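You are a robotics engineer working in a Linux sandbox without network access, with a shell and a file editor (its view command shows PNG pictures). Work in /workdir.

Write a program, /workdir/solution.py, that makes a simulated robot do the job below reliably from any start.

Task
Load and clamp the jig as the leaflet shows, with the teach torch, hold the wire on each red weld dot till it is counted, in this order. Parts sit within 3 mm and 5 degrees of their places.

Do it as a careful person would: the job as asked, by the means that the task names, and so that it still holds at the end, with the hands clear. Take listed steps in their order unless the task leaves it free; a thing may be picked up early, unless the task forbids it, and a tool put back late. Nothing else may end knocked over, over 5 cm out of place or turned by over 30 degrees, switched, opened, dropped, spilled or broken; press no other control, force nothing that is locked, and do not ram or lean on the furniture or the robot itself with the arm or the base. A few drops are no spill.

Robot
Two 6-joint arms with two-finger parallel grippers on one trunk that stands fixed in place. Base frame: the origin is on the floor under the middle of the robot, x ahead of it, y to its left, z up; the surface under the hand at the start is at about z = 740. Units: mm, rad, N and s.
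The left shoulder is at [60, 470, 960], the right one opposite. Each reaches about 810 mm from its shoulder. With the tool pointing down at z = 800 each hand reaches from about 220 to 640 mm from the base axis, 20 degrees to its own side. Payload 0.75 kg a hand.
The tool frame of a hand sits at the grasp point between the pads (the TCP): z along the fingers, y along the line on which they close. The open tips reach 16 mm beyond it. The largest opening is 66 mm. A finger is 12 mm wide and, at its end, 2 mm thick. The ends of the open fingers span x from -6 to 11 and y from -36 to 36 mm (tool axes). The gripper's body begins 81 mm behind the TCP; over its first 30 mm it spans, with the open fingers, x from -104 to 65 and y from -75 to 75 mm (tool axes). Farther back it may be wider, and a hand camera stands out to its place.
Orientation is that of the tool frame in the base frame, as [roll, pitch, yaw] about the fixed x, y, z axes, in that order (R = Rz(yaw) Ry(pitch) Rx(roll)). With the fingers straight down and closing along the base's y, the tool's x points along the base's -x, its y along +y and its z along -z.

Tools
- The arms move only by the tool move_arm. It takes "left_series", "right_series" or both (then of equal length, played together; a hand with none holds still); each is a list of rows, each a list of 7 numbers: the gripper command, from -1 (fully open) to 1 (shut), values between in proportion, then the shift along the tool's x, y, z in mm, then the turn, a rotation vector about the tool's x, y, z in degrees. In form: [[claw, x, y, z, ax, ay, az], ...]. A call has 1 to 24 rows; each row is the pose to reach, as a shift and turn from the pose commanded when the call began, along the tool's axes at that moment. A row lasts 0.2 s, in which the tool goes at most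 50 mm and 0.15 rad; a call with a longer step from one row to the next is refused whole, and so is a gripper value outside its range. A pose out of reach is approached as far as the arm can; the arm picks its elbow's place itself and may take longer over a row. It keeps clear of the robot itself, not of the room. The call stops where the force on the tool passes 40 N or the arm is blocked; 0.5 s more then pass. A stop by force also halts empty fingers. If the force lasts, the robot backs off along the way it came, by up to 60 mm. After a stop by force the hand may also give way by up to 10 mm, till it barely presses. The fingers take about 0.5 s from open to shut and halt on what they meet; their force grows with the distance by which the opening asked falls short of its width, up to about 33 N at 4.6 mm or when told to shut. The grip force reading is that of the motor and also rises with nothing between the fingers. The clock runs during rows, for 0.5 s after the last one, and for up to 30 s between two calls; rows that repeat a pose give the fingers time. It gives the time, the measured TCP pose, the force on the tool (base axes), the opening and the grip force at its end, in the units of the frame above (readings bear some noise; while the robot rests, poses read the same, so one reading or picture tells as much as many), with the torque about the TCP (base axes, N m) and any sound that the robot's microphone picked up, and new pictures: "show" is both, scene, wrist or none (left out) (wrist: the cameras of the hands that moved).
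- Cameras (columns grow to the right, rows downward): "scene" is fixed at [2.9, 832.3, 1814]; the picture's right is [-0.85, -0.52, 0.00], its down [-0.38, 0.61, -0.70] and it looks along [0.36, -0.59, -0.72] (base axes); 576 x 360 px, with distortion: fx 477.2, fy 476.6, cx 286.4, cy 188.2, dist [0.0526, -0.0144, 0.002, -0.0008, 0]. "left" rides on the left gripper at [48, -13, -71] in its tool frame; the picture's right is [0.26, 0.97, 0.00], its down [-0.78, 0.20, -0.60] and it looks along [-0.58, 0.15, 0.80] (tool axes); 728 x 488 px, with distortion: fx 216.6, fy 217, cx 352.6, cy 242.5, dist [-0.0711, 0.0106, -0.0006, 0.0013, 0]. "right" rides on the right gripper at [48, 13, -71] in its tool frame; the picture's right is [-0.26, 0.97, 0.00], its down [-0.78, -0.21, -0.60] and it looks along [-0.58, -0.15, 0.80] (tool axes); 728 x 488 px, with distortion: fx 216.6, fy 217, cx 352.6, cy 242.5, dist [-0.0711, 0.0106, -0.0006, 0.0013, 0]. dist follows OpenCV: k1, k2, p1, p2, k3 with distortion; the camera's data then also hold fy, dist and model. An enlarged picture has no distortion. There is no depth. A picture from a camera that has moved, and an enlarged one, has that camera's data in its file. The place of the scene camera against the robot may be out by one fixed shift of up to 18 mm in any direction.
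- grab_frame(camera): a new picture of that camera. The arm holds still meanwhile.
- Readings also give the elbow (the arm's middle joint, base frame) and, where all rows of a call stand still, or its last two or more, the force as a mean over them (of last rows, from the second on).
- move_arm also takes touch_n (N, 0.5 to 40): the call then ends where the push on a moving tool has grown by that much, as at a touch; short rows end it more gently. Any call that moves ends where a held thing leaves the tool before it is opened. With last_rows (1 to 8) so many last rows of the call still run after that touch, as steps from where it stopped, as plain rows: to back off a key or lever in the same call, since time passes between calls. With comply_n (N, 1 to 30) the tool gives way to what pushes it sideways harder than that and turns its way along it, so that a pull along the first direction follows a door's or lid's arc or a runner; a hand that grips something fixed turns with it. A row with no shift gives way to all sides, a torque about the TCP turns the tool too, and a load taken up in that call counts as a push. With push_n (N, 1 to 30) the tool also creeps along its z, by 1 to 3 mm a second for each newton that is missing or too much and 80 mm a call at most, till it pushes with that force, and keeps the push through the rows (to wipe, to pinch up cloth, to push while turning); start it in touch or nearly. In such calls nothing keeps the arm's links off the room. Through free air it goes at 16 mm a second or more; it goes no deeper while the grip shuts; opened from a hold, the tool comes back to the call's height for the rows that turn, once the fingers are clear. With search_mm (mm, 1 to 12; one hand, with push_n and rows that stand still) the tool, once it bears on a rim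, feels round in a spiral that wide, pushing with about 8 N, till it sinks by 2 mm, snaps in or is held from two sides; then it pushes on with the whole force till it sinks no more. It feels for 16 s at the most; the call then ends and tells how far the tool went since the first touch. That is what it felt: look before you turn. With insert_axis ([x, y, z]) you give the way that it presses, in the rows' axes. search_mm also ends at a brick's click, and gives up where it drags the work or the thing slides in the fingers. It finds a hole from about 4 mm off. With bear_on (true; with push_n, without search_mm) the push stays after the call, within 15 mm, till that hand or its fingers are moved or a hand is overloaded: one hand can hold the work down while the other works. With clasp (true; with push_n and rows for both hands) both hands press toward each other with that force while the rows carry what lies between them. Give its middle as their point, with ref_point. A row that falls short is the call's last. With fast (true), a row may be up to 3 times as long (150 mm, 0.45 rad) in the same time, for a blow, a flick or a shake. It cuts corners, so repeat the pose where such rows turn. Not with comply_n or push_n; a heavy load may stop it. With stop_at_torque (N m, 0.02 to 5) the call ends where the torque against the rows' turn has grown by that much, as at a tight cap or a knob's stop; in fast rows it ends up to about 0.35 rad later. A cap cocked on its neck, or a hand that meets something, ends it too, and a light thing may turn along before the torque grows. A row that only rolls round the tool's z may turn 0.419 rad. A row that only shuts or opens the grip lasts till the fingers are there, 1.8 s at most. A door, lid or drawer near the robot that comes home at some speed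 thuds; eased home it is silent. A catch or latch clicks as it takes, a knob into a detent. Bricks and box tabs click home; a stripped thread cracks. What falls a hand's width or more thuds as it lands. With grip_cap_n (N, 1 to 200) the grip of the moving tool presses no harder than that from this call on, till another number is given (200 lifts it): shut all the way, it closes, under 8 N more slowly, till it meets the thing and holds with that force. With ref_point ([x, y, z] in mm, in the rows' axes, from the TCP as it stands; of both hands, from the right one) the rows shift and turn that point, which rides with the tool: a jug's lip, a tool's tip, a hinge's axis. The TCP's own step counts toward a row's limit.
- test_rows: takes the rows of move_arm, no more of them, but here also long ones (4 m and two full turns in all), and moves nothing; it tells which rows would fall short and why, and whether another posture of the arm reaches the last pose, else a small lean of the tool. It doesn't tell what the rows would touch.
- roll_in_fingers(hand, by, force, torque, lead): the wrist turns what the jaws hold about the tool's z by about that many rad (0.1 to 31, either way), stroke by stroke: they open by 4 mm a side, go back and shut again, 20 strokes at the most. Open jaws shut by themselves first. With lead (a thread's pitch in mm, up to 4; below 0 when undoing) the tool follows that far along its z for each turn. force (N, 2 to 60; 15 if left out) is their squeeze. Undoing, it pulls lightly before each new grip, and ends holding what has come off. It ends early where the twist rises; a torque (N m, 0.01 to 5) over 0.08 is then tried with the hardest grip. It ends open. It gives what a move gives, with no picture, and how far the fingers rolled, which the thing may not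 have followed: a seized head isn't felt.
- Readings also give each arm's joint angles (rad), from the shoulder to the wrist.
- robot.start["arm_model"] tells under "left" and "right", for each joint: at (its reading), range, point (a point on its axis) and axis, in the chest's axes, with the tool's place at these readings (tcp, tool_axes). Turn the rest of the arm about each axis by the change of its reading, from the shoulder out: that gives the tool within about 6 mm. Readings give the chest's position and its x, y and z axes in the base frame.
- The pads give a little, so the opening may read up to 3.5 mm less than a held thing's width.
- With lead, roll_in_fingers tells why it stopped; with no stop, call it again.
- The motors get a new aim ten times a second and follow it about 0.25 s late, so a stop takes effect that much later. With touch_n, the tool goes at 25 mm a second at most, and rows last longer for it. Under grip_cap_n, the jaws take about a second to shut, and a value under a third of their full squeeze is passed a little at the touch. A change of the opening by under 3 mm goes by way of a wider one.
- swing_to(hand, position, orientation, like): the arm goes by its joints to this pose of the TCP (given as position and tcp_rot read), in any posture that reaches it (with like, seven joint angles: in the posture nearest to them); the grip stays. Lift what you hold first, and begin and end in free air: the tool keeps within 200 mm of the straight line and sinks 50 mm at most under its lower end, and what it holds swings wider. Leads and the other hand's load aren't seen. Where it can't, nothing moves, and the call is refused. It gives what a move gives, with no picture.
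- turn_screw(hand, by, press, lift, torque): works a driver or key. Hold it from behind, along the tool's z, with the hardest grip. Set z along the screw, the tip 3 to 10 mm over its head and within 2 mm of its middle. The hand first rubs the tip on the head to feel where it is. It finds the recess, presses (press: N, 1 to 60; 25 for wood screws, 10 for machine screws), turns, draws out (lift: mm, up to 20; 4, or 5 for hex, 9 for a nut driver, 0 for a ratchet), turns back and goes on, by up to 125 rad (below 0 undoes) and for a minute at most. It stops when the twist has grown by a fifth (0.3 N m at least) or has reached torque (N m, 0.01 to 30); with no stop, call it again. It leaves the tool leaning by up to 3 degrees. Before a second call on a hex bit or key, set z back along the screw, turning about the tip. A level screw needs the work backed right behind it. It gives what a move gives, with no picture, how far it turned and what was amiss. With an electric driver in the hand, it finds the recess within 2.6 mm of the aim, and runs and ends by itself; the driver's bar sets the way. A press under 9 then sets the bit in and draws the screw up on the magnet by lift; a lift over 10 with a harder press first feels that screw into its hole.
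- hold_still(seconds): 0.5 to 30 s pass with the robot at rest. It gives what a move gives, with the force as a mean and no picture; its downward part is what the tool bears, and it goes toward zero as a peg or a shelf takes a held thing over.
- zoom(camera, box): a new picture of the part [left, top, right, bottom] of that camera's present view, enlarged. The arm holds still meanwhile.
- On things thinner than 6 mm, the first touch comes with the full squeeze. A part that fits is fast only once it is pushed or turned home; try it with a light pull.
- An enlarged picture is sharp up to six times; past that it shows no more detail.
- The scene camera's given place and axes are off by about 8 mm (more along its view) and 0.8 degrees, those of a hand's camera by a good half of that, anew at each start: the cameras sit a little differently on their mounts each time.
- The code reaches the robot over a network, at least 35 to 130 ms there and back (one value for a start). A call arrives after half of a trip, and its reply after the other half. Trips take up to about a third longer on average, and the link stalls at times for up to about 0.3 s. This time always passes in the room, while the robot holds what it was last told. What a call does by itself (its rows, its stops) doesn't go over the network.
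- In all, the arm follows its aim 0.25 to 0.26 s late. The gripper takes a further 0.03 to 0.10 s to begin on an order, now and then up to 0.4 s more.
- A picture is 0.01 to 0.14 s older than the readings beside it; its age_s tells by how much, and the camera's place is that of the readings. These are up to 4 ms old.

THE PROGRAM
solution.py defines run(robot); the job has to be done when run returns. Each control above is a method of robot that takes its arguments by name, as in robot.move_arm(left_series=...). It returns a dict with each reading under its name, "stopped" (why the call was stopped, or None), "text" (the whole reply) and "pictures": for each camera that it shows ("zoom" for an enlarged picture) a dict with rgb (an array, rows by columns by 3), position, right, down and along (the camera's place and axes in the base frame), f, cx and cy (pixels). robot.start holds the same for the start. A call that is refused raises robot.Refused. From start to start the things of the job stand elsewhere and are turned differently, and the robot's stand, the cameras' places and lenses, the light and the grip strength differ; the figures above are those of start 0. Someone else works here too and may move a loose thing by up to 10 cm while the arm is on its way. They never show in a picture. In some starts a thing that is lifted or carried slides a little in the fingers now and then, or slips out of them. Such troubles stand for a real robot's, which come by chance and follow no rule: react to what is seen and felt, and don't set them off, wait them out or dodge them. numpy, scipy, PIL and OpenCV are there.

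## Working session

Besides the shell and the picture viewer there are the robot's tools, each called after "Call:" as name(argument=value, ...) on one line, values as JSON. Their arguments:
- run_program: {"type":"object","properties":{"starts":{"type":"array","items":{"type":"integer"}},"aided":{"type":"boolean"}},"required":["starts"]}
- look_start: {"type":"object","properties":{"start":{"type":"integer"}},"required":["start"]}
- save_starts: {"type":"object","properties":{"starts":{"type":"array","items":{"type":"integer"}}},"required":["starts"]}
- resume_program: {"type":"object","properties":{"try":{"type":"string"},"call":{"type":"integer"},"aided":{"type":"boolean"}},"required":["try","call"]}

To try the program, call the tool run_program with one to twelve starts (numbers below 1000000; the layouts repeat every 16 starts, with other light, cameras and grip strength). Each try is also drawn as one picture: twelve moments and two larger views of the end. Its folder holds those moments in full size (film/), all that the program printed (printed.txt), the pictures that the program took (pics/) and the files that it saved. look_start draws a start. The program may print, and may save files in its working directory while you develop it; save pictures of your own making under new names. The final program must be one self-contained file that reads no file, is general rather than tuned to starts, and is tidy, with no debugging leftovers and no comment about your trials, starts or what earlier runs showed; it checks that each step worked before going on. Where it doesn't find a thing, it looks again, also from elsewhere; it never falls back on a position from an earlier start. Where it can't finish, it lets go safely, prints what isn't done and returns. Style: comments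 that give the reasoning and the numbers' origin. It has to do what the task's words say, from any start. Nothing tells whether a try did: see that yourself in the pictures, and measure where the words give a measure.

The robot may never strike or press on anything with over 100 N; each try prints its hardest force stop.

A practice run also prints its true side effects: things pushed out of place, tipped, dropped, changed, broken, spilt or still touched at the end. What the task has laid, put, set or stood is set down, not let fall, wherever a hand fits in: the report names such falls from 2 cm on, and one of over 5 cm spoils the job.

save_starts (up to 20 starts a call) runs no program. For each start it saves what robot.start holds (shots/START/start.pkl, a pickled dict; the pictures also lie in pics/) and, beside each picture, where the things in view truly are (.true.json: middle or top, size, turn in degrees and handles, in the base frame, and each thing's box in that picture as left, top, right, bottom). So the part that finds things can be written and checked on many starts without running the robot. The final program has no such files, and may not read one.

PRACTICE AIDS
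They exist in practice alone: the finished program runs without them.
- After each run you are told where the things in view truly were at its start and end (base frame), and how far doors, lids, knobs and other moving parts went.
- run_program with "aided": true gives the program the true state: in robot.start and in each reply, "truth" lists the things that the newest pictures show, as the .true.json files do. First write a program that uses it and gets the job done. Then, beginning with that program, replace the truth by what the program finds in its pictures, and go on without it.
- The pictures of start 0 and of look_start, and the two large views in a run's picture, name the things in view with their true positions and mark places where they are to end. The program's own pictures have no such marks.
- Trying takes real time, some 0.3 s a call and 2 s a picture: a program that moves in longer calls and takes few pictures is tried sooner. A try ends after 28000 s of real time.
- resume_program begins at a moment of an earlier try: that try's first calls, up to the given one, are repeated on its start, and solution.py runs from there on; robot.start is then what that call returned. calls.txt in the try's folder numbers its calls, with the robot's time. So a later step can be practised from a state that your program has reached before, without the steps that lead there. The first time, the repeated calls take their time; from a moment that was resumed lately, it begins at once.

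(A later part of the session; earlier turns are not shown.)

Call:
run_program(starts=[0,1,2,9,13,14,6,10], aided=true)

```text
start 0: the program ran to its end; ended at 908 s after 323 calls; force stops 4, the hardest at 40 N; side effects: none; picture: runs/010_start0/film.png
truly, at the start (base frame, mm): long frame rail middle [646.0, 216.0, 752.0], turned -90.0 degrees; long frame rail middle [463.0, 341.0, 752.0], turned -78.0 degrees; marked cross tube middle [348.0, 248.0, 752.0], turned 48.0 degrees; plain cross tube middle [373.0, 371.0, 752.0], turned 76.0 degrees; marked cross tube middle [570.0, 405.0, 752.0], turned -43.0 degrees; weld bush middle [405.0, -86.0, 774.0], turned 90.0 degrees; weld bush middle [453.0, -456.0, 758.0], turned 53.0 degrees; weld bush middle [427.0, -127.0, 774.0], turned -12.0 degrees; weld bush middle [310.0, -319.0, 758.0], turned 92.0 degrees; locating pin middle [517.0, -456.0, 769.0], turned -117.0 degrees; locating pin middle [664.0, -200.0, 769.0], turned -30.0 degrees; locating pin middle [511.0, -237.0, 769.0], turned -41.0 degrees; teach torch middle [495.0, -385.0, 816.0], turned -180.0 degrees; small weld jig middle [480.0, -40.0, 770.0], turned -90.0 degrees; first jig toggle clamp middle [358.0, 2.0, 795.0], turned to 100.0 degrees (shut 0.0, open 100.0); second jig toggle clamp middle [358.0, -82.0, 795.0], turned to 100.0 degrees (shut 0.0, open 100.0)
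truly, at the end (base frame, mm): long frame rail middle [646.0, 216.0, 752.0], turned -90.0 degrees; long frame rail middle [463.0, 341.0, 752.0], turned -78.0 degrees; marked cross tube middle [348.0, 248.0, 752.0], turned 48.0 degrees; plain cross tube middle [373.0, 371.0, 752.0], turned 76.0 degrees; marked cross tube middle [570.0, 405.0, 752.0], turned -43.0 degrees; weld bush middle [405.0, -86.0, 774.0], turned 90.0 degrees; weld bush middle [453.0, -456.0, 758.0], turned 53.0 degrees; weld bush middle [427.0, -127.0, 774.0], turned -12.0 degrees; weld bush middle [310.0, -319.0, 758.0], turned 92.0 degrees; locating pin middle [517.0, -456.0, 769.0], turned -117.0 degrees; locating pin middle [664.0, -200.0, 769.0], turned -30.0 degrees; locating pin middle [511.0, -237.0, 769.0], turned -41.0 degrees; teach torch middle [495.0, -385.0, 816.0], turned -180.0 degrees; small weld jig middle [480.0, -40.0, 770.0], turned -90.0 degrees; second jig toggle clamp middle [358.0, -82.0, 795.0], turned to 100.0 degrees (shut 0.0, open 100.0); first jig toggle clamp middle [358.0, 2.0, 795.0], turned to 100.0 degrees (shut 0.0, open 100.0)
truly, parts that move: first jig toggle clamp turns from 0 (shut) to 100 (open) degrees: 100 at the start, 100 to 100 on the way, 100 at the end; second jig toggle clamp turns from 0 (shut) to 100 (open) degrees: 100 at the start, 100 to 100 on the way, 100 at the end; fourth jig toggle clamp turns from 0 (shut) to 100 (open) degrees: 100 at the start, 100 to 100 on the way, 100 at the end; third jig toggle clamp turns from 0 (shut) to 100 (open) degrees: 100 at the start, -0 to 100 on the way, 0 at the end
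^^^^^^^^^^^^^^^^^^^^
  File "solution.py", line 1541, in fill
    raise Trouble('a %s is not loaded: %s' % (kind.name, trouble))
<run_path>.Trouble: a rail is not loaded: the bush is not where it was

631, in shut_clamps
    shut_clamp(cell, k)
    ~~~~~~~~~~^^^^^^^^^
  File "solution.py", line 1624, in shut_clamp
    raise Trouble('a clamp does not shut')
<run_path>.Trouble: a clamp does not shut

tt=lambda:[(np.array(t['handles'][0])-STATE['J']*(1,1,0),t['yaw'],t['tilt'],t['foot_top_z']) for t in STATE['truth'] if 'torch' in t['name']]
                         ~^^^^^^^^^^^
KeyError: 'handles'

start 1: the program ran to its end; ended at 648 s after 179 calls; force stops 1, the hardest at 46 N; side effects: none; picture: runs/010_start1/film.png
truly, at the start (base frame, mm): long frame rail middle [583.0, 271.0, 752.0], turned 23.0 degrees; long frame rail middle [483.0, 82.0, 752.0], turned 1.0 degrees; marked cross tube middle [393.0, 156.0, 752.0], turned 50.0 degrees; plain cross tube middle [452.0, 15.0, 752.0], turned -13.0 degrees; marked cross tube middle [603.0, 169.0, 752.0], turned 9.0 degrees; weld bush middle [524.0, -615.0, 758.0], turned -160.0 degrees; weld bush middle [575.0, -218.0, 774.0], turned -69.0 degrees; weld bush middle [477.0, -245.0, 774.0], turned -41.0 degrees; weld bush middle [536.0, -150.0, 765.0], turned 87.0 degrees; locating pin middle [369.0, -471.0, 769.0], turned -47.0 degrees; locating pin middle [699.0, -281.0, 769.0], turned 69.0 degrees; teach torch middle [545.0, -535.0, 816.0], turned -180.0 degrees; small weld jig middle [530.0, -190.0, 770.0], turned -90.0 degrees; first jig toggle clamp middle [408.0, -148.0, 795.0], turned to 100.0 degrees (shut 0.0, open 100.0); second jig toggle clamp middle [408.0, -232.0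, 795.0], turned to 100.0 degrees (shut 0.0, open 100.0); fourth jig toggle clamp middle [652.0, -232.0, 795.0], turned to 100.0 degrees (shut 0.0, open 100.0)
truly, at the end (base frame, mm): long frame rail middle [583.0, 271.0, 752.0], turned 23.0 degrees; long frame rail middle [483.0, 82.0, 752.0], turned 1.0 degrees; marked cross tube middle [393.0, 156.0, 752.0], turned 50.0 degrees; plain cross tube middle [452.0, 15.0, 752.0], turned -13.0 degrees; marked cross tube middle [603.0, 169.0, 752.0], turned 9.0 degrees; weld bush middle [524.0, -615.0, 758.0], turned -160.0 degrees; weld bush middle [575.0, -218.0, 774.0], turned -69.0 degrees; weld bush middle [477.0, -245.0, 774.0], turned -41.0 degrees; weld bush middle [536.0, -150.0, 765.0], turned 87.0 degrees; locating pin middle [369.0, -471.0, 769.0], turned -47.0 degrees; locating pin middle [699.0, -281.0, 769.0], turned 69.0 degrees; teach torch middle [545.0, -535.0, 816.0], turned -180.0 degrees; small weld jig middle [530.0, -190.0, 770.0], turned -90.0 degrees; second jig toggle clamp middle [408.0, -232.0, 795.0], turned to 100.0 degrees (shut 0.0, open 100.0); first jig toggle clamp middle [408.0, -148.0, 795.0], turned to 100.0 degrees (shut 0.0, open 100.0); fourth jig toggle clamp middle [652.0, -232.0, 795.0], turned to 100.0 degrees (shut 0.0, open 100.0)
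truly, parts that move: first jig toggle clamp turns from 0 (shut) to 100 (open) degrees: 100 at the start, 100 to 100 on the way, 100 at the end; second jig toggle clamp turns from 0 (shut) to 100 (open) degrees: 100 at the start, 100 to 100 on the way, 100 at the end; fourth jig toggle clamp turns from 0 (shut) to 100 (open) degrees: 100 at the start, 100 to 100 on the way, 100 at the end; third jig toggle clamp turns from 0 (shut) to 100 (open) degrees: 100 at the start, 100 to 100 on the way, 100 at the end
l
    return self._answer()
           ~~~~~~~~~~~~^^
Refused: -1.003030303030303 is not a number from -1 to 1

l
    return self._answer()
           ~~~~~~~~~~~~^^
Refused: -1.003030303030303 is not a number from -1 to 1

    return self._answer()
           ~~~~~~~~~~~~^^
Refused: row 1 steps farther than a row can; nothing moved

    return self._answer()
           ~~~~~~~~~~~~^^
Refused: row 1 steps farther than a row can; nothing moved

631, in shut_clamps
    shut_clamp(cell, k)
    ~~~~~~~~~~^^^^^^^^^
  File "solution.py", line 1624, in shut_clamp
    raise Trouble('a clamp does not shut')
<run_path>.Trouble: a clamp does not shut

~~~~~~~^^^^^^^^^^^^^^^^^^^^^^^^
  File "solution.py", line 1657, in plan_torch
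    raise Trouble('the torch cannot be brought to all dots')
<run_path>.Trouble: the torch cannot be brought to all dots

start 2: the program ran to its end; ended at 2106 s after 631 calls; force stops 6, the hardest at 40 N; side effects: none; picture: runs/010_start2/film.png
truly, at the start (base frame, mm): long frame rail middle [469.0, 173.0, 752.0], turned 3.0 degrees; long frame rail middle [475.0, 224.0, 752.0], turned -1.0 degrees; marked cross tube middle [340.0, 368.0, 752.0], turned -144.0 degrees; plain cross tube middle [568.0, 362.0, 752.0], turned -30.0 degrees; marked cross tube middle [679.0, 225.0, 752.0], turned 72.0 degrees; weld bush middle [543.0, -77.0, 774.0], turned 95.0 degrees; weld bush middle [646.0, -129.0, 758.0], turned 176.0 degrees; weld bush middle [307.0, -133.0, 758.0], turned -107.0 degrees; weld bush middle [500.0, -323.0, 749.0], turned 161.0 degrees; locating pin middle [673.0, -173.0, 769.0], turned 102.0 degrees; locating pin middle [574.0, -470.0, 769.0], turned 129.0 degrees; locating pin middle [328.0, -434.0, 769.0], turned -172.0 degrees; teach torch middle [495.0, -385.0, 816.0], turned -180.0 degrees; small weld jig middle [480.0, -40.0, 770.0], turned -90.0 degrees; first jig toggle clamp middle [358.0, 2.0, 795.0], turned to 100.0 degrees (shut 0.0, open 100.0); second jig toggle clamp middle [358.0, -82.0, 795.0], turned to 100.0 degrees (shut 0.0, open 100.0)
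truly, at the end (base frame, mm): long frame rail middle [469.0, 173.0, 752.0], turned 3.0 degrees; long frame rail middle [475.0, 224.0, 752.0], turned -1.0 degrees; marked cross tube middle [340.0, 368.0, 752.0], turned -144.0 degrees; plain cross tube middle [568.0, 362.0, 752.0], turned -30.0 degrees; marked cross tube middle [679.0, 225.0, 752.0], turned 72.0 degrees; weld bush middle [543.0, -77.0, 774.0], turned 95.0 degrees; weld bush middle [646.0, -129.0, 758.0], turned 176.0 degrees; weld bush middle [307.0, -133.0, 758.0], turned -107.0 degrees; weld bush middle [500.0, -323.0, 749.0], turned 161.0 degrees; locating pin middle [673.0, -173.0, 769.0], turned 102.0 degrees; locating pin middle [574.0, -470.0, 769.0], turned 129.0 degrees; locating pin middle [328.0, -434.0, 769.0], turned -172.0 degrees; teach torch middle [495.0, -385.0, 816.0], turned -180.0 degrees; small weld jig middle [480.0, -40.0, 770.0], turned -90.0 degrees; second jig toggle clamp middle [358.0, -82.0, 795.0], turned to 100.0 degrees (shut 0.0, open 100.0); first jig toggle clamp middle [358.0, 2.0, 795.0], turned to 100.0 degrees (shut 0.0, open 100.0)
truly, parts that move: first jig toggle clamp turns from 0 (shut) to 100 (open) degrees: 100 at the start, 100 to 100 on the way, 100 at the end; second jig toggle clamp turns from 0 (shut) to 100 (open) degrees: 100 at the start, 100 to 100 on the way, 100 at the end; fourth jig toggle clamp turns from 0 (shut) to 100 (open) degrees: 100 at the start, 100 to 100 on the way, 100 at the end; third jig toggle clamp turns from 0 (shut) to 100 (open) degrees: 100 at the start, -0 to 100 on the way, -0 at the end
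empt
    try: f(*a); return True
         ~^^^^
  File "solution.py", line 1331, in survey
    raise Trouble('no picture shows a %s' % ' or a '.join(lost))
<run_path>.Trouble: no picture shows a bush

ill
    cell.survey(near)
    ~~~~~~~~~~~^^^^^^
  File "solution.py", line 1331, in survey
    raise Trouble('no picture shows a %s' % ' or a '.join(lost))
<run_path>.Trouble: no picture shows a bush

631, in shut_clamps
    shut_clamp(cell, k)
    ~~~~~~~~~~^^^^^^^^^
  File "solution.py", line 1624, in shut_clamp
    raise Trouble('a clamp does not shut')
<run_path>.Trouble: a clamp does not shut

tt=lambda:[(np.array(t['handles'][0])-STATE['J']*(1,1,0),t['yaw'],t['tilt'],t['foot_top_z']) for t in STATE['truth'] if 'torch' in t['name']]
                         ~^^^^^^^^^^^
KeyError: 'handles'

start 9: the program ran to its end; ended at 339 s after 100 calls; force stops 0; side effects: none; picture: runs/010_start9/film.png
truly, at the start (base frame, mm): long frame rail middle [319.0, -128.0, 752.0], turned 95.0 degrees; long frame rail middle [405.0, 316.0, 752.0], turned -139.0 degrees; marked cross tube middle [627.0, 55.0, 752.0], turned 100.0 degrees; plain cross tube middle [609.0, 252.0, 752.0], turned -130.0 degrees; marked cross tube middle [383.0, 74.0, 752.0], turned 17.0 degrees; weld bush middle [492.0, -128.0, 774.0], turned -113.0 degrees; weld bush middle [383.0, -218.0, 774.0], turned -131.0 degrees; weld bush middle [684.0, -224.0, 758.0], turned -121.0 degrees; weld bush middle [333.0, -302.0, 758.0], turned -15.0 degrees; locating pin middle [643.0, -78.0, 769.0], turned 149.0 degrees; locating pin middle [621.0, -244.0, 769.0], turned 50.0 degrees; locating pin middle [539.0, -330.0, 769.0], turned -98.0 degrees; teach torch middle [495.0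, -485.0, 816.0], turned -180.0 degrees; small weld jig middle [480.0, -140.0, 770.0], turned -90.0 degrees; first jig toggle clamp middle [358.0, -98.0, 795.0], turned to 99.6 degrees (shut 0.0, open 100.0); second jig toggle clamp middle [358.0, -182.0, 795.0], turned to 99.6 degrees (shut 0.0, open 100.0)
truly, at the end (base frame, mm): long frame rail middle [319.0, -128.0, 752.0], turned 95.0 degrees; long frame rail middle [405.0, 316.0, 752.0], turned -139.0 degrees; marked cross tube middle [627.0, 55.0, 752.0], turned 100.0 degrees; plain cross tube middle [609.0, 252.0, 752.0], turned -130.0 degrees; marked cross tube middle [383.0, 74.0, 752.0], turned 17.0 degrees; weld bush middle [284.0, 40.0, 758.0], turned -9.0 degrees; weld bush middle [383.0, -218.0, 774.0], turned -131.0 degrees; weld bush middle [684.0, -224.0, 758.0], turned -121.0 degrees; weld bush middle [333.0, -302.0, 758.0], turned -15.0 degrees; locating pin middle [643.0, -78.0, 769.0], turned 149.0 degrees; locating pin middle [621.0, -244.0, 769.0], turned 50.0 degrees; locating pin middle [539.0, -330.0, 769.0], turned -98.0 degrees; teach torch middle [495.0, -485.0, 816.0], turned -180.0 degrees; small weld jig middle [480.0, -140.0, 770.0], turned -90.0 degrees; first jig toggle clamp middle [358.0, -98.0, 795.0], turned to 99.6 degrees (shut 0.0, open 100.0); second jig toggle clamp middle [358.0, -182.0, 795.0], turned to 99.6 degrees (shut 0.0, open 100.0)
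truly, parts that move: first jig toggle clamp turns from 0 (shut) to 100 (open) degrees: 99.6 at the start, 99.6 to 99.6 on the way, 99.6 at the end; second jig toggle clamp turns from 0 (shut) to 100 (open) degrees: 99.6 at the start, 99.6 to 99.6 on the way, 99.6 at the end; fourth jig toggle clamp turns from 0 (shut) to 100 (open) degrees: 100 at the start, 100 to 100 on the way, 100 at the end; third jig toggle clamp turns from 0 (shut) to 100 (open) degrees: 100 at the start, 100 to 100 on the way, 100 at the end
   return self._answer()
           ~~~~~~~~~~~~^^
Refused: row 12 steps farther than a row can; nothing moved

    return self._answer()
           ~~~~~~~~~~~~^^
Refused: row 1 steps farther than a row can; nothing moved

    return self._answer()
           ~~~~~~~~~~~~^^
Refused: row 1 steps farther than a row can; nothing moved

start 13: the program ran to its end; ended at 4440 s after 1480 calls; force stops 0; side effects: none; picture: runs/010_start13/film.png
truly, at the start (base frame, mm): long frame rail middle [523.0, 283.0, 752.0], turned -173.0 degrees; long frame rail middle [450.0, 382.0, 752.0], turned -5.0 degrees; marked cross tube middle [295.0, 220.0, 752.0], turned 110.0 degrees; plain cross tube middle [648.0, 409.0, 752.0], turned -161.0 degrees; marked cross tube middle [348.0, 476.0, 752.0], turned -89.0 degrees; weld bush middle [648.0, -141.0, 749.0], turned 0.0 degrees; weld bush middle [342.0, -85.0, 758.0], turned 43.0 degrees; weld bush middle [556.0, -87.0, 774.0], turned 83.0 degrees; weld bush middle [426.0, -233.0, 758.0], turned -168.0 degrees; locating pin middle [648.0, -331.0, 769.0], turned 30.0 degrees; locating pin middle [642.0, -90.0, 769.0], turned -151.0 degrees; locating pin middle [460.0, -344.0,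 769.0], turned -50.0 degrees; teach torch middle [495.0, -285.0, 816.0], turned -180.0 degrees; small weld jig middle [480.0, 60.0, 770.0], turned -90.0 degrees; first jig toggle clamp middle [358.0, 102.0, 795.0], turned to 100.0 degrees (shut 0.0, open 100.0); second jig toggle clamp middle [358.0, 18.0, 795.0], turned to 100.0 degrees (shut 0.0, open 100.0)
truly, at the end (base frame, mm): long frame rail middle [538.0, 60.0, 768.0], turned 90.0 degrees; long frame rail middle [422.0, 61.0, 768.0], turned 90.0 degrees; marked cross tube middle [480.0, 177.0, 768.0], turned 180.0 degrees; plain cross tube middle [481.0, 60.0, 768.0], turned -180.0 degrees; marked cross tube middle [480.0, -58.0, 768.0], turned 0.0 degrees; weld bush middle [648.0, -141.0, 749.0], turned 0.0 degrees; weld bush middle [342.0, -85.0, 758.0], turned 43.0 degrees; weld bush middle [376.0, -244.0, 758.0], turned -29.0 degrees; weld bush middle [426.0, -233.0, 758.0], turned -168.0 degrees; locating pin middle [480.0, -57.0, 773.0], turned 47.0 degrees; locating pin middle [480.0, 177.0, 773.0], turned 75.0 degrees; locating pin middle [480.0, 60.0, 773.0], turned -98.0 degrees; teach torch middle [495.0, -285.0, 816.0], turned -180.0 degrees; small weld jig middle [480.0, 60.0, 770.0], turned -90.0 degrees; first jig toggle clamp middle [358.0, 102.0, 795.0], turned to 100.0 degrees (shut 0.0, open 100.0); second jig toggle clamp middle [358.0, 18.0, 795.0], turned to 100.0 degrees (shut 0.0, open 100.0)
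truly, parts that move: first jig toggle clamp turns from 0 (shut) to 100 (open) degrees: 100 at the start, 100 to 100 on the way, 100 at the end; second jig toggle clamp turns from 0 (shut) to 100 (open) degrees: 100 at the start, 100 to 100 on the way, 100 at the end; third jig toggle clamp turns from 0 (shut) to 100 (open) degrees: 100 at the start, 100 to 100 on the way, 100 at the end; fourth jig toggle clamp turns from 0 (shut) to 100 (open) degrees: 100 at the start, 38.1 to 100 on the way, 38.1 at the end
ill
    cell.survey(near)
    ~~~~~~~~~~~^^^^^^
  File "solution.py", line 1331, in survey
    raise Trouble('no picture shows a %s' % ' or a '.join(lost))
<run_path>.Trouble: no picture shows a bush

631, in shut_clamps
    shut_clamp(cell, k)
    ~~~~~~~~~~^^^^^^^^^
  File "solution.py", line 1624, in shut_clamp
    raise Trouble('a clamp does not shut')
<run_path>.Trouble: a clamp does not shut

tt=lambda:[(np.array(t['handles'][0])-STATE['J']*(1,1,0),t['yaw'],t['tilt'],t['foot_top_z']) for t in STATE['truth'] if 'torch' in t['name']]
                         ~^^^^^^^^^^^
KeyError: 'handles'

start 14: the program ran to its end; ended at 714 s after 132 calls; force stops 0; side effects: none; picture: runs/010_start14/film.png
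truly, at the start (base frame, mm): long frame rail middle [580.0, 461.0, 752.0], turned -163.0 degrees; long frame rail middle [548.0, 321.0, 752.0], turned 171.0 degrees; marked cross tube middle [386.0, 470.0, 752.0], turned 135.0 degrees; plain cross tube middle [310.0, 194.0, 752.0], turned -56.0 degrees; marked cross tube middle [359.0, 325.0, 752.0], turned -140.0 degrees; weld bush middle [516.0, 53.0, 774.0], turned -45.0 degrees; weld bush middle [344.0, -77.0, 758.0], turned -180.0 degrees; weld bush middle [325.0, 49.0, 758.0], turned -48.0 degrees; weld bush middle [590.0, 67.0, 774.0], turned 61.0 degrees; locating pin middle [325.0, -234.0, 769.0], turned 102.0 degrees; locating pin middle [579.0, -389.0, 769.0], turned -24.0 degrees; locating pin middle [666.0, -41.0, 769.0], turned -123.0 degrees; teach torch middle [495.0, -285.0, 816.0], turned -180.0 degrees; small weld jig middle [480.0, 60.0, 770.0], turned -90.0 degrees; second jig toggle clamp middle [358.0, 18.0, 795.0], turned to 100.0 degrees (shut 0.0, open 100.0); first jig toggle clamp middle [358.0, 102.0, 795.0], turned to 100.0 degrees (shut 0.0, open 100.0)
truly, at the end (base frame, mm): long frame rail middle [580.0, 461.0, 752.0], turned -163.0 degrees; long frame rail middle [548.0, 321.0, 752.0], turned 171.0 degrees; marked cross tube middle [386.0, 470.0, 752.0], turned 135.0 degrees; plain cross tube middle [310.0, 194.0, 752.0], turned -56.0 degrees; marked cross tube middle [359.0, 325.0, 752.0], turned -140.0 degrees; weld bush middle [516.0, 53.0, 774.0], turned -45.0 degrees; weld bush middle [344.0, -77.0, 758.0], turned -180.0 degrees; weld bush middle [325.0, 49.0, 758.0], turned -48.0 degrees; weld bush middle [590.0, 67.0, 774.0], turned 61.0 degrees; locating pin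 middle [325.0, -234.0, 769.0], turned 102.0 degrees; locating pin middle [579.0, -389.0, 769.0], turned -24.0 degrees; locating pin middle [666.0, -41.0, 769.0], turned -123.0 degrees; teach torch middle [495.0, -285.0, 816.0], turned -180.0 degrees; small weld jig middle [480.0, 60.0, 770.0], turned -90.0 degrees; first jig toggle clamp middle [358.0, 102.0, 795.0], turned to 100.0 degrees (shut 0.0, open 100.0); second jig toggle clamp middle [358.0, 18.0, 795.0], turned to 100.0 degrees (shut 0.0, open 100.0)
truly, parts that move: second jig toggle clamp turns from 0 (shut) to 100 (open) degrees: 100 at the start, 100 to 100 on the way, 100 at the end; first jig toggle clamp turns from 0 (shut) to 100 (open) degrees: 100 at the start, 100 to 100 on the way, 100 at the end; fourth jig toggle clamp turns from 0 (shut) to 100 (open) degrees: 100 at the start, 100 to 100 on the way, 100 at the end; third jig toggle clamp turns from 0 (shut) to 100 (open) degrees: 100 at the start, 100 to 100 on the way, 100 at the end
l
    return self._answer()
           ~~~~~~~~~~~~^^
Refused: -1.003030303030303 is not a number from -1 to 1

l
    return self._answer()
           ~~~~~~~~~~~~^^
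Refused: -1.003030303030303 is not a number from -1 to 1

          ~~~~~~~~~~^^^^^^^^^^^
  File "solution.py", line 1252, in route
    raise Trouble('there is no free way for the %s arm' % arm.name)
<run_path>.Trouble: there is no free way for the left arm

          ~~~~~~~~~~^^^^^^^^^^^
  File "solution.py", line 1252, in route
    raise Trouble('there is no free way for the %s arm' % arm.name)
<run_path>.Trouble: there is no free way for the left arm

    return self._answer()
           ~~~~~~~~~~~~^^
Refused: row 1 steps farther than a row can; nothing moved

~~~~~~~^^^^^^^^^^^^^^^^^^^^^^^^
  File "solution.py", line 1657, in plan_torch
    raise Trouble('the torch cannot be brought to all dots')
<run_path>.Trouble: the torch cannot be brought to all dots

start 6: the program ran to its end; ended at 408 s after 200 calls; force stops 6, the hardest at 40 N; side effects: none; picture: runs/010_start6/film.png
truly, at the start (base frame, mm): long frame rail middle [495.0, 132.0, 752.0], turned -3.0 degrees; long frame rail middle [473.0, 204.0, 752.0], turned -11.0 degrees; marked cross tube middle [427.0, 380.0, 752.0], turned 41.0 degrees; plain cross tube middle [553.0, 358.0, 752.0], turned -123.0 degrees; marked cross tube middle [660.0, 298.0, 752.0], turned 153.0 degrees; weld bush middle [546.0, -72.0, 774.0], turned 96.0 degrees; weld bush middle [517.0, -155.0, 774.0], turned 90.0 degrees; weld bush middle [529.0, -215.0, 774.0], turned -20.0 degrees; weld bush middle [470.0, -175.0, 774.0], turned 27.0 degrees; locating pin middle [353.0, -279.0, 769.0], turned -159.0 degrees; locating pin middle [703.0, -176.0, 769.0], turned 155.0 degrees; locating pin middle [735.0, -250.0, 769.0], turned 8.0 degrees; teach torch middle [545.0, -435.0, 816.0],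 turned -180.0 degrees; small weld jig middle [530.0, -90.0, 770.0], turned -90.0 degrees; first jig toggle clamp middle [408.0, -48.0, 795.0], turned to 100.0 degrees (shut 0.0, open 100.0); second jig toggle clamp middle [408.0, -132.0, 795.0], turned to 100.0 degrees (shut 0.0, open 100.0)
truly, at the end (base frame, mm): long frame rail middle [495.0, 132.0, 752.0], turned -3.0 degrees; long frame rail middle [473.0, 204.0, 752.0], turned -11.0 degrees; marked cross tube middle [427.0, 380.0, 752.0], turned 41.0 degrees; plain cross tube middle [553.0, 358.0, 752.0], turned -123.0 degrees; marked cross tube middle [660.0, 298.0, 752.0], turned 153.0 degrees; weld bush middle [546.0, -72.0, 774.0], turned 96.0 degrees; weld bush middle [517.0, -155.0, 774.0], turned 90.0 degrees; weld bush middle [529.0, -215.0, 774.0], turned -20.0 degrees; weld bush middle [470.0, -175.0, 774.0], turned 27.0 degrees; locating pin middle [353.0, -279.0, 769.0], turned -159.0 degrees; locating pin middle [703.0, -176.0, 769.0], turned 155.0 degrees; locating pin middle [735.0, -250.0, 769.0], turned 8.0 degrees; teach torch middle [545.0, -435.0, 816.0], turned -180.0 degrees; small weld jig middle [530.0, -90.0, 770.0], turned -90.0 degrees; second jig toggle clamp middle [408.0, -132.0, 795.0], turned to 100.0 degrees (shut 0.0, open 100.0); first jig toggle clamp middle [408.0, -48.0, 795.0], turned to 100.0 degrees (shut 0.0, open 100.0)
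truly, parts that move: first jig toggle clamp turns from 0 (shut) to 100 (open) degrees: 100 at the start, 100 to 100 on the way, 100 at the end; second jig toggle clamp turns from 0 (shut) to 100 (open) degrees: 100 at the start, 100 to 100 on the way, 100 at the end; third jig toggle clamp turns from 0 (shut) to 100 (open) degrees: 100 at the start, -0 to 100 on the way, -0 at the end; fourth jig toggle clamp turns from 0 (shut) to 100 (open) degrees: 100 at the start, 100 to 100 on the way, 100 at the end
631, in shut_clamps
    shut_clamp(cell, k)
    ~~~~~~~~~~^^^^^^^^^
  File "solution.py", line 1624, in shut_clamp
    raise Trouble('a clamp does not shut')
<run_path>.Trouble: a clamp does not shut

tt=lambda:[(np.array(t['handles'][0])-STATE['J']*(1,1,0),t['yaw'],t['tilt'],t['foot_top_z']) for t in STATE['truth'] if 'torch' in t['name']]
                         ~^^^^^^^^^^^
KeyError: 'handles'

start 10: the program ran to its end; ended at 765 s after 254 calls; force stops 8, the hardest at 40 N; side effects: none; picture: runs/010_start10/film.png
truly, at the start (base frame, mm): long frame rail middle [413.0, 328.0, 752.0], turned 176.0 degrees; long frame rail middle [500.0, 419.0, 752.0], turned -7.0 degrees; marked cross tube middle [582.0, 548.0, 752.0], turned 147.0 degrees; plain cross tube middle [379.0, 536.0, 752.0], turned -8.0 degrees; marked cross tube middle [290.0, 439.0, 752.0], turned 83.0 degrees; weld bush middle [575.0, 34.0, 749.0], turned 106.0 degrees; weld bush middle [483.0, 6.0, 774.0], turned -50.0 degrees; weld bush middle [486.0, 54.0, 774.0], turned 66.0 degrees; weld bush middle [495.0, 191.0, 774.0], turned -92.0 degrees; locating pin middle [541.0, -178.0, 769.0], turned -98.0 degrees; locating pin middle [597.0, 4.0, 769.0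], turned -119.0 degrees; locating pin middle [625.0, -59.0, 769.0], turned 62.0 degrees; teach torch middle [445.0, -235.0, 816.0], turned -180.0 degrees; small weld jig middle [430.0, 110.0, 770.0], turned -90.0 degrees; first jig toggle clamp middle [308.0, 152.0, 795.0], turned to 100.0 degrees (shut 0.0, open 100.0); second jig toggle clamp middle [308.0, 68.0, 795.0], turned to 100.0 degrees (shut 0.0, open 100.0)
truly, at the end (base frame, mm): long frame rail middle [413.0, 328.0, 752.0], turned 176.0 degrees; long frame rail middle [500.0, 419.0, 752.0], turned -7.0 degrees; marked cross tube middle [582.0, 548.0, 752.0], turned 147.0 degrees; plain cross tube middle [379.0, 536.0, 752.0], turned -8.0 degrees; marked cross tube middle [290.0, 439.0, 752.0], turned 83.0 degrees; weld bush middle [575.0, 34.0, 749.0], turned 106.0 degrees; weld bush middle [483.0, 6.0, 774.0], turned -50.0 degrees; weld bush middle [484.0, 51.0, 774.0], turned 67.0 degrees; weld bush middle [495.0, 191.0, 774.0], turned -92.0 degrees; locating pin middle [541.0, -178.0, 769.0], turned -98.0 degrees; locating pin middle [597.0, 4.0, 769.0], turned -119.0 degrees; locating pin middle [625.0, -59.0, 769.0], turned 62.0 degrees; teach torch middle [445.0, -235.0, 816.0], turned -180.0 degrees; small weld jig middle [430.0, 110.0, 770.0], turned -90.0 degrees; first jig toggle clamp middle [308.0, 152.0, 795.0], turned to 100.0 degrees (shut 0.0, open 100.0); second jig toggle clamp middle [308.0, 68.0, 795.0], turned to 100.0 degrees (shut 0.0, open 100.0)
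truly, parts that move: first jig toggle clamp turns from 0 (shut) to 100 (open) degrees: 100 at the start, 100 to 100 on the way, 100 at the end; second jig toggle clamp turns from 0 (shut) to 100 (open) degrees: 100 at the start, 100 to 100 on the way, 100 at the end; third jig toggle clamp turns from 0 (shut) to 100 (open) degrees: 100 at the start, 100 to 100 on the way, 100 at the end; fourth jig toggle clamp turns from 0 (shut) to 100 (open) degrees: 100 at the start, 11.6 to 100 on the way, 12 at the end
631, in shut_clamps
    shut_clamp(cell, k)
    ~~~~~~~~~~^^^^^^^^^
  File "solution.py", line 1624, in shut_clamp
    raise Trouble('a clamp does not shut')
<run_path>.Trouble: a clamp does not shut

~~~~~~~^^^^^^^^^^^^^^^^^^^^^^^^
  File "solution.py", line 1657, in plan_torch
    raise Trouble('the torch cannot be brought to all dots')
<run_path>.Trouble: the torch cannot be brought to all dots
```

```bash
cd /workdir && dev/lg 010_start13 | cut -c1-170 | awk 'NR<=130'
```

```text
33 spot left cal(0.87 0.9) zooms 14 ra[-30 321]T[-.3 -.5 0] 1/0 ra[41 224]T[-1.7 .7 -.3] 0/0 ma[-133 416]T[-.6 -.1 1.4] 0/0 pl[-177 152]T[-344.6 -197.1 16] 8/0 bu[-141 -1
33 AIDED bush [76 -147 780]
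33 AIDED pin [162 -150 777]
41 spot left cal(0.88 3.2) zooms 6 pl[169 347]T[.7 -2.2 -2.3] 1/0 ma[-184 159]T[.7 -1.3 -1.4] 1/0
57 spot right cal(0.87 1.9) zooms 12 pi[167 -390]T[-1.1 .7 -.9] 0/0 pi[-21 -403]T[-1 .9 -2.2] 1/0 bu[-58 -290]T[-4.1 3.1 -11.4] 6/0
57 AIDED bush [-54 -293 764]
64 spot right cal(0.75 0.8) zooms 5
69 spot right cal(0.91 1.0) zooms 3
76 spot right cal(0.78 1.8) zooms 5
84 spot left cal(0.92 1.9) zooms 5
96 spot left cal(0.77 0.7) zooms 9
103 spot left cal(0.86 2.1) zooms 4
107 spot left cal(0.80 0.4) zooms 2
112 spot right cal(0.88 0.6) zooms 2
118 spot left cal(0.86 0.1) zooms 2
124 spot right cal(0.88 0.3) zooms 2 bu[168 -196]T[-.7 -.7 -.8] 81/80
124 MOVE bush [76 -147 780] tilt 0 r+20 -> [-105 -300 764] cost 8
127 examine cal(0.78 0.3) 0.94 moved 4.4 T[-1.7 .3 -4.2] 5/0
140 grip cal(0.74 0.5) 0.72/1 moved 1.6 [-105.3 -297.9 779.9] T[.4 3.3 -3.1] 3/3
144 MOVE rail [41 224 752] tilt 0 l+20@60 -> [58 0 768] cost 10
148 examine cal(0.84 1.1) 0.92 moved 2.4 T[.1 .4 .9] 0/0
161 grip cal(0.77 0.3) 0.94/1 moved 2.7 [55.1 2.2 790.3] T[.1 -.8 .3] 1/0
171 reach 10 [2.4 -2] [-29 52 60 -21 60 -109]
174 grip cal(0.78 0.3) 0.94/1 moved 5.1 [57.2 .4 773.1] T[.2 -.6 1.1] 2/0
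180 examine cal(0.76 0.2) 0.92 moved 2.2 T[.4 -.1 1.2] 1/0
180 MOVE rail [-30 321 752] tilt 1 l-0@0 -> [-58 0 768] cost 2
183 examine cal(- 0.0) 0.84 moved 1.5 T[.1 -1.1 .5] 0/0
195 reach 10 [2.7 1.5] [-12 31 106 -2 44 -5]
203 grip cal(0.83 0.9) 0.85/1 moved 1.2 [-58.3 -1.2 796.5] T[.7 -1.2 1] 1/0
213 grip cal(0.73 0.3) 0.88/1 moved 1.1 [-57.6 -.7 774.1] T[.4 -.7 1.1] 1/0
219 examine cal(0.81 0.2) 0.86 moved 1.6 T[-.1 -.4 .9] 0/0
219 MOVE marked tube [-184 159 751] tilt 1 l-0@0 -> [0 118 768] cost 1
223 examine cal(0.78 0.6) 0.95 moved 1.6 T[.5 -.9 -.2] 0/0
235 reach 10 [2.3 -1.6] [-46 24 121 -1 36 24]
242 grip cal(0.87 0.7) 0.94/1 moved 1.9 [-2.4 118.3 804] T[-.4 .3 0] 1/0
249 grip cal(0.85 0.5) 0.91/1 moved 0.6 [1.3 114.4 779.8] T[.3 .4 .3] 0/0
255 examine cal(0.84 0.2) 0.95 moved 0.8 T[-.4 0 .2] 0/0
255 MOVE plain tube [169 347 750] tilt 1 l+10@0 -> [0 0 768] cost 1
259 examine cal(0.83 0.2) 0.99 moved 3.6 T[-.2 .1 -.1] 0/0
270 grip cal(0.76 0.5) 0.94/1 moved 3.3 [2.2 -.6 805.6] T[.2 -.6 .6] 0/0
280 reach 10 [2.1 .5] [-45 56 45 1 77 136]
285 grip cal(0.72 0.3) 0.89/1 moved 0.4 [2.3 -3.5 785.5] T[.3 -.6 .6] 0/0
286 PUT FAILED
286 MOVE plain tube [2 -4 786] tilt 0 l+10@0 -> [0 0 768] cost 1
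290 grip cal(0.77 0.4) 0.87/1 moved 0.2 [2.5 -2.9 813.8] T[.6 .1 .8] 1/0
298 grip cal(0.73 0.3) 0.87/1 moved 0.3 [-1.2 3 783.9] T[-.2 0 .4] 1/0
303 examine cal(0.75 0.3) 1.00 moved 0.6 T[.2 -.4 .5] 0/0
303 MOVE marked tube [-133 416 754] tilt 0 l+10@0 -> [-195 -120 752] cost 11
308 examine cal(- 0.0) 0.99 moved 2.1 T[-.2 -1 -.3] 1/0
324 grip cal(- 0.0) 0.97/1 moved 0.2 [-194.4 -118.2 765.3] T[.6 -.2 .3] 0/0
330 MOVE marked tube [-195 -120 752] tilt 0 r+10@0 -> [0 -118 768] cost 1
335 examine cal(0.81 0.9) 0.99 moved 1.5 T[.3 -.3 -.1] 0/0
357 grip cal(0.69 0.4) 0.91/1 moved 1.4 [3.5 -115 813.4] T[.5 0 .4] 1/0
368 grip cal(0.64 0.1) 0.91/1 moved 0.3 [1.4 -116.4 780.1] T[.4 .6 .1] 0/0
373 examine cal(0.65 0.1) 1.00 moved 0.6 T[.2 .1 .2] 0/0
373 MOVE pin [162 -150 777] tilt 0 r+35 -> [-195 -90 777] cost 10
376 examine cal(- 0.0) 1.00 moved 1.1 T[.4 .2 -.9] 0/0
389 grip cal(0.86 0.5) 0.90/1 moved 1.1 [-192.8 -83.1 797.3] T[.2 .2 -.7] 2/2
399 reach 10 [7.3 9.3] [76 48 70 -31 77 -49]
399 PRINT Trying again: the right hand does not get to where it is sent.
405 spot right cal(0.89 0.5) zooms 1 pi[-159 -188]T[.1 .7 0] 80/83
405 MOVE pin [-159 -188 750] tilt 80 l+55 -> [0 118 784] cost 5
410 examine cal(0.82 0.3) 0.89 moved 2.4 T[-.2 -.5 -1.3] 82/83
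429 grip cal(0.73 0.3) 0.68/31 moved 0.8 [2.1 117.4 839.1] T[-.6 -.5 -.9] 2/2
437 grip cal(0.71 0.5) 0.69/31 moved 1.5 [.5 118.2 807.9] T[.6 .2 -.1] 1/0
442 examine cal(0.68 0.3) 0.91 moved 0.5 T[.3 .1 -.2] 0/0
442 MOVE pin [-21 -403 775] tilt 1 r+35 -> [0 0 784] cost 2
448 examine cal(0.78 0.9) 1.00 moved 2.3 T[.2 .6 -.3] 0/0
461 grip cal(0.73 0.7) 0.86/1 moved 2.3 [1.6 0 834.1] T[-.4 .2 .1] 1/0
469 grip cal(0.72 0.3) 0.82/1 moved 0.5 [.6 .3 809.7] T[-.5 .3 .2] 0/1
475 examine cal(0.73 0.3) 1.00 moved 0.8 T[-1 -.5 -.2] 3/0
475 MOVE pin [167 -390 776] tilt 0 r+28 -> [0 -118 784] cost 2
478 examine cal(0.63 0.7) 1.00 moved 1.1 T[-.2 0 -.8] 0/0
491 grip cal(0.75 0.7) 0.83/1 moved 1.1 [.9 -118 836.8] T[0 0 .3] 1/1
497 grip cal(- 0.0) 0.76/1 moved 0.5 [-.9 -119.6 801.5] T[.1 -.8 -.5] 1/1
502 examine cal(0.66 0.2) 0.98 moved 1.1 T[0 -.7 -1.1] 1/0
502 MOVE bush [168 -196 749] tilt 81 NONE
502 PRINT Trying again: no hand can get at the bush.
517 spot right cal(- 0.0) zooms 13
535 spot right cal(0.61 0.2) zooms 16
539 spot right cal(0.80 0.6) zooms 2
547 spot right cal(0.85 0.4) zooms 6
550 spot right cal(0.79 0.2) zooms 1 bu[168 -195]T[-.2 -.2 -1] 80/80
550 MOVE bush [168 -195 749] tilt 80 NONE
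550 PRINT Trying again: no hand can get at the bush.
567 spot right cal(0.62 0.3) zooms 15
585 spot right cal(0.62 0.3) zooms 16
590 spot right cal(0.81 0.4) zooms 3
602 spot right cal(0.84 0.6) zooms 10
605 spot right cal(0.80 0.2) zooms 1 bu[168 -195]T[-.4 -.4 -.7] 80/80
605 MOVE bush [168 -195 749] tilt 80 NONE
605 PRINT Trying again: no hand can get at the bush.
623 spot right cal(0.61 0.3) zooms 16
640 spot right cal(0.65 0.3) zooms 15
645 spot right cal(0.78 0.4) zooms 3
657 spot right cal(0.83 0.4) zooms 10
660 spot right cal(0.80 0.4) zooms 1 bu[169 -196]T[0 -.7 -1.4] 80/80
660 MOVE bush [169 -196 749] tilt 80 NONE
660 PRINT Trying again: no hand can get at the bush.
675 spot right cal(- 0.0) zooms 13
695 spot right cal(0.65 0.2) zooms 18
699 spot right cal(0.79 0.4) zooms 2
708 spot right cal(0.84 0.3) zooms 7
711 spot right cal(0.77 0.2) zooms 1 bu[168 -196]T[-.2 -.5 -.8] 80/80
711 MOVE bush [168 -196 749] tilt 80 NONE
711 PRINT Trying again: no hand can get at the bush.
724 spot right cal(- 0.0) zooms 11
743 spot right cal(0.65 0.2) zooms 17
749 spot right cal(0.80 0.3) zooms 4
759 spot right cal(0.84 0.2) zooms 8
762 spot right cal(0.80 0.1) zooms 1 bu[168 -195]T[-.3 -.4 -.7] 80/80
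762 MOVE bush [168 -195 749] tilt 80 NONE
762 PRINT Trying again: no hand can get at the bush.
777 spot right cal(0.63 0.2) zooms 13
787 spot right cal(0.63 0.3) zooms 8 bu[-107 -306]T[-3.2 -2 -1.7] 0/0
791 spot right cal(0.78 0.3) zooms 2
802 spot right cal(0.84 0.2) zooms 9
810 spot right cal(0.77 0.2) zooms 6
818 spot right cal(0.76 0.9) zooms 6
831 spot left cal(0.82 0.1) zooms 8
837 spot right cal(0.89 0.2) zooms 2
847 spot right cal(0.70 0.9) zooms 7
854 spot right cal(0.82 0.4) zooms 5
864 spot right cal(0.61 0.4) zooms 8
869 spot left cal(0.82 0.1) zooms 1 bu[167 -194]T[-1.2 1 .8] 80/80
869 MOVE bush [167 -194 751] tilt 80 NONE
869 PRINT Trying again: no hand can get at the bush.
887 spot right cal(- 0.0) zooms 14
907 spot right cal(- 0.0) zooms 18
913 spot right cal(0.81 0.3) zooms 4
```

```bash
cd /workdir && for s in 0 1 2 9 13 14 6 10; do echo $s $(tail -1 runs/010_start$s/log.txt | cut -c1-60) $(grep -o '^\[[0-9]* [0-9]*\]' runs/010_start$s/log.txt | tail -1) $(du -sh runs/010_start$s/dump.pkl | cut -f1); done; grep -E 'MOVE|spot' runs/010_start13/log.txt | cut -c1-50 | head -32 | tr '\n' ';'; df -h /workdir | tail -1
```

```text
0 [323 2495] !! move_arm None stops so far: 4, the hardest a [323 2495] 162M
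1 [175 1575] !! move_arm None stops so far: 1, the hardest a [175 1575] 66M
2 [631 4867] !! move_arm None stops so far: 6, the hardest a [631 4867] 328M
9 [97 1051] !! move_arm None right hand out of reach, approa [97 1051] 39M
13 [1478 10842] 872M
14 [125 1842] !! move_arm None left hand out of reach, approa [125 1842] 53M
6 [200 879] !! move_arm None stops so far: 6, the hardest at [200 879] 46M
10 [254 1959] !! move_arm None stops so far: 8, the hardest a [254 1959] 103M
[33 510]  spot left cal(0.87 0.9) zooms 14 ra[-30.;[41 640]  spot left cal(0.88 3.2) zooms 6 pl[169. ;[57 855]  spot right cal(0.87 1.9) zooms 12 pi[ 16;[64 953]  spot right cal(0.75 0.8) zooms 5;[69 1002]  spot right cal(0.91 1.0) zooms 3;[76 1112]  spot right cal(0.78 1.8) zooms 5;[84 1197]  spot left cal(0.92 1.9) zooms 5;[96 1379]  spot left cal(0.77 0.7) zooms 9;[103 1453]  spot left cal(0.86 2.1) zooms 4;[107 1492]  spot left cal(0.80 0.4) zooms 2;[112 1527]  spot right cal(0.88 0.6) zooms 2;[118 1562]  spot left cal(0.86 0.1) zooms 2;[124 1596]  spot right cal(0.88 0.3) zooms 2 bu[ 1;[124 1596] MOVE bush [  76. -147.  780.] tilt 0 r+;[144 1656] MOVE rail [ 41. 224. 752.] tilt 0 l+20@;[180 1753] MOVE rail [-30. 321. 752.] tilt 1 l-0@0;[219 1860] MOVE marked tube [-184.  159.  751.] ti;[255 1980] MOVE plain tube [169. 347. 750.] tilt 1;[286 2084] MOVE plain tube [  2.  -4. 786.] tilt 0;[303 2153] MOVE marked tube [-133.  416.  754.] ti;[330 2235] MOVE marked tube [-195. -120.  752.] ti;[373 2356] MOVE pin [ 162. -150.  777.] tilt 0 r+3;[405 2449]  spot right cal(0.89 0.5) zooms 1 pi[-1;[405 2449] MOVE pin [-159. -188.  750.] tilt 80 l+;[442 2582] MOVE pin [ -21. -403.  775.] tilt 1 r+3;[475 2695] MOVE pin [ 167. -390.  776.] tilt 0 r+2;[502 2788] MOVE bush [ 168. -196.  749.] tilt 81 N;[517 2986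]  spot right cal(- 0.0) zooms 13;[535 3212]  spot right cal(0.61 0.2) zooms 16;[539 3249]  spot right cal(0.80 0.6) zooms 2;[547 3337]  spot right cal(0.85 0.4) zooms 6;[550 3361]  spot right cal(0.79 0.2) zooms 1 bu[ 1;/dev/vda        252G  4.8G   77G   6% /
```

```bash
cd /workdir && sed -i 's/^print(.*/print("\\n".join(l for l in t.split("\\n") if not re.search(r"None (left|right) joints allow[^|]*$|None stops so far[^|]*$",l)))/' dev/lg; dev/lg 010_start13 | awk '$1>1380 || !($1 ~ /^[0-9]+$/)' | grep -v '^ ' | cut -c1-150 | tail -24; echo ----0; dev/lg 010_start0 | grep -v '^ ' | cut -c1-200 | awk 'NR<22'; echo ...; dev/lg 010_start0 | grep -v '^ ' | cut -c1-260 | tail -28
```

```text
<run_path>.Trouble: no picture shows a bush

1382 reach 10 [7 -9.6] [-44 56 55 46 30 -74]
1382 PRINT Trying again: the left hand does not get to where it is sent.
1390 lever (1, -1) cal(0.78 0.3) 41.7 0.96 [39.3, 100.0]
1405 reach 10 [5.5 -13.5] [-44 57 52 31 33 122]
1405 PRINT Trying again: the left hand does not get to where it is sent.
1412 lever (1, -1) cal(0.78 0.1) 45.4 0.90 [39.7, 100.0]
1426 reach 10 [7.4 -10.4] [-44 56 56 47 29 -76]
1426 PRINT Trying again: the left hand does not get to where it is sent.
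1433 lever (1, -1) cal(0.81 0.1) 41.0 0.98 [39.7, 100.0]
1448 reach 10 [4.7 -11.3] [-44 56 53 33 33 119]
1448 PRINT Trying again: the left hand does not get to where it is sent.
1455 lever (1, -1) cal(0.79 0.1) 43.1 0.94 [39.7, 100.0]
1469 reach 10 [8.8 -16.1] [-44 56 54 38 31 -66]
1469 PRINT Trying again: the left hand does not get to where it is sent.
1473 Traceback (most recent call last):
<run_path>.Trouble: a clamp does not shut

1473 torch [[1 0 -.2 .5]
1478 Traceback (most recent call last):
KeyError: 'handles'


----0
32 spot right cal(0.84 0.5) zooms 16 pi[31 -197]T[-.5 .2 4.6] 1/0
32 AIDED bush [-75 -46 780]
32 AIDED bush [-53 -87 780]
41 spot left cal(0.91 4.8) zooms 5 pl[-107 410]T[-.2 -.7 -0.9] 1/0 ma[89 445]T[-.6 -.1 -2] 0/0 pi[183 -164]T[-.6 -4 3.4] 0/0 bu[-172 -279]T[-1.9 -.5 4.2] 1/0 bu[-94 315]T[-18.4 355.4 14.2] 77/0
41 AIDED rail [166 256 752.5]
41 AIDED rail [-17 381 752.5]
41 AIDED marked tube [-132 288 752.5]
56 spot right cal(0.77 1.4) zooms 12 pi[37 -415]T[-.5 1.2 -.8] 0/0
56 AIDED bush [-27 -416 764]
56 MOVE bush [-75 -46 780] tilt 0 r-10 -> [-165 -90 764] cost 8
63 spot right cal(0.81 0.7) zooms 3
63 AIDED bush [-75 -46 780]
63 examine cal(0.81 0.7) 0.53 moved 0.0 T[0 0 0] 0/0
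63 PRINT Trying again: the bush is not where it was.
63 MOVE bush [-75 -46 780] tilt 0 r-10 -> [-165 -90 764] cost 8
70 spot right cal(0.82 0.1) zooms 4
70 AIDED bush [-75 -46 780]
70 examine cal(0.82 0.1) 0.58 moved 0.0 T[0 0 0] 0/0
70 PRINT Trying again: the bush is not where it was.
70 MOVE bush [-75 -46 780] tilt 0 r-10 -> [-165 -90 764] cost 8
75 spot right cal(0.81 0.1) zooms 2
...
172 Traceback (most recent call last):
<run_path>.Trouble: a rail is not loaded: the bush is not where it was

175 lever (1, 1) cal(0.89 0.8) 104.1 0.71 [100.0, 100.0]
185 !! move_arm stopped in row 6 (right hand): the force on the tool passed its limit at 40 N (the readings are from after the stop); the commanded pose is now the measured one stops so far: 1, the hardest at 40 N | stopped in row 6 (right hand): the force on 
190 lever (1, 1) cal(0.83 0.7) 102.4 0.81 [99.9, 100.0]
213 lever (1, 1) cal(0.87 0.4) 45.5 0.88 [41.4, 100.0, 100.0]
224 !! move_arm None heard: click | stops so far: 1, the hardest at 40 N
229 lever (1, 1) cal(0.87 0.3) 3.9 1.00 [-0.0, 100.0]
245 reach 10 [8.3 -1.9] [45 53 52 -17 34 -152]
245 PRINT Trying again: the right hand does not get to where it is sent.
251 lever (1, 1) cal(0.78 0.3) 4.5 1.00 [0.0, 100.0]
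261 !! move_arm stopped in row 5 (right hand): the force on the tool passed its limit at 40 N (the readings are from after the stop); the commanded pose is now the measured one stops so far: 2, the hardest at 40 N | stopped in row 5 (right hand): the force on 
266 lever (1, 1) cal(0.80 0.2) 4.4 1.00 [-0.0, 100.0]
276 !! move_arm stopped in row 5 (right hand): the force on the tool passed its limit at 40 N (the readings are from after the stop); the commanded pose is now the measured one stops so far: 3, the hardest at 40 N | stopped in row 5 (right hand): the force on 
281 lever (1, 1) cal(0.78 0.6) 6.7 0.81 [-0.0, 100.0]
293 !! move_arm stopped in row 5 (left hand): the force on the tool passed its limit at 40 N (the readings are from after the stop); the commanded pose is now the measured one stops so far: 4, the hardest at 40 N | stopped in row 5 (left hand): the force on th
299 lever (1, 1) cal(0.89 0.2) 4.1 0.96 [-0.0, 100.0, 100.0]
315 reach 10 [7.1 -2.8] [45 54 52 -16 33 -153]
315 PRINT Trying again: the right hand does not get to where it is sent.
318 Traceback (most recent call last):
<run_path>.Trouble: a clamp does not shut

318 torch [[-.9 0 -.4 9]
322 Traceback (most recent call last):
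KeyError: 'handles'
```

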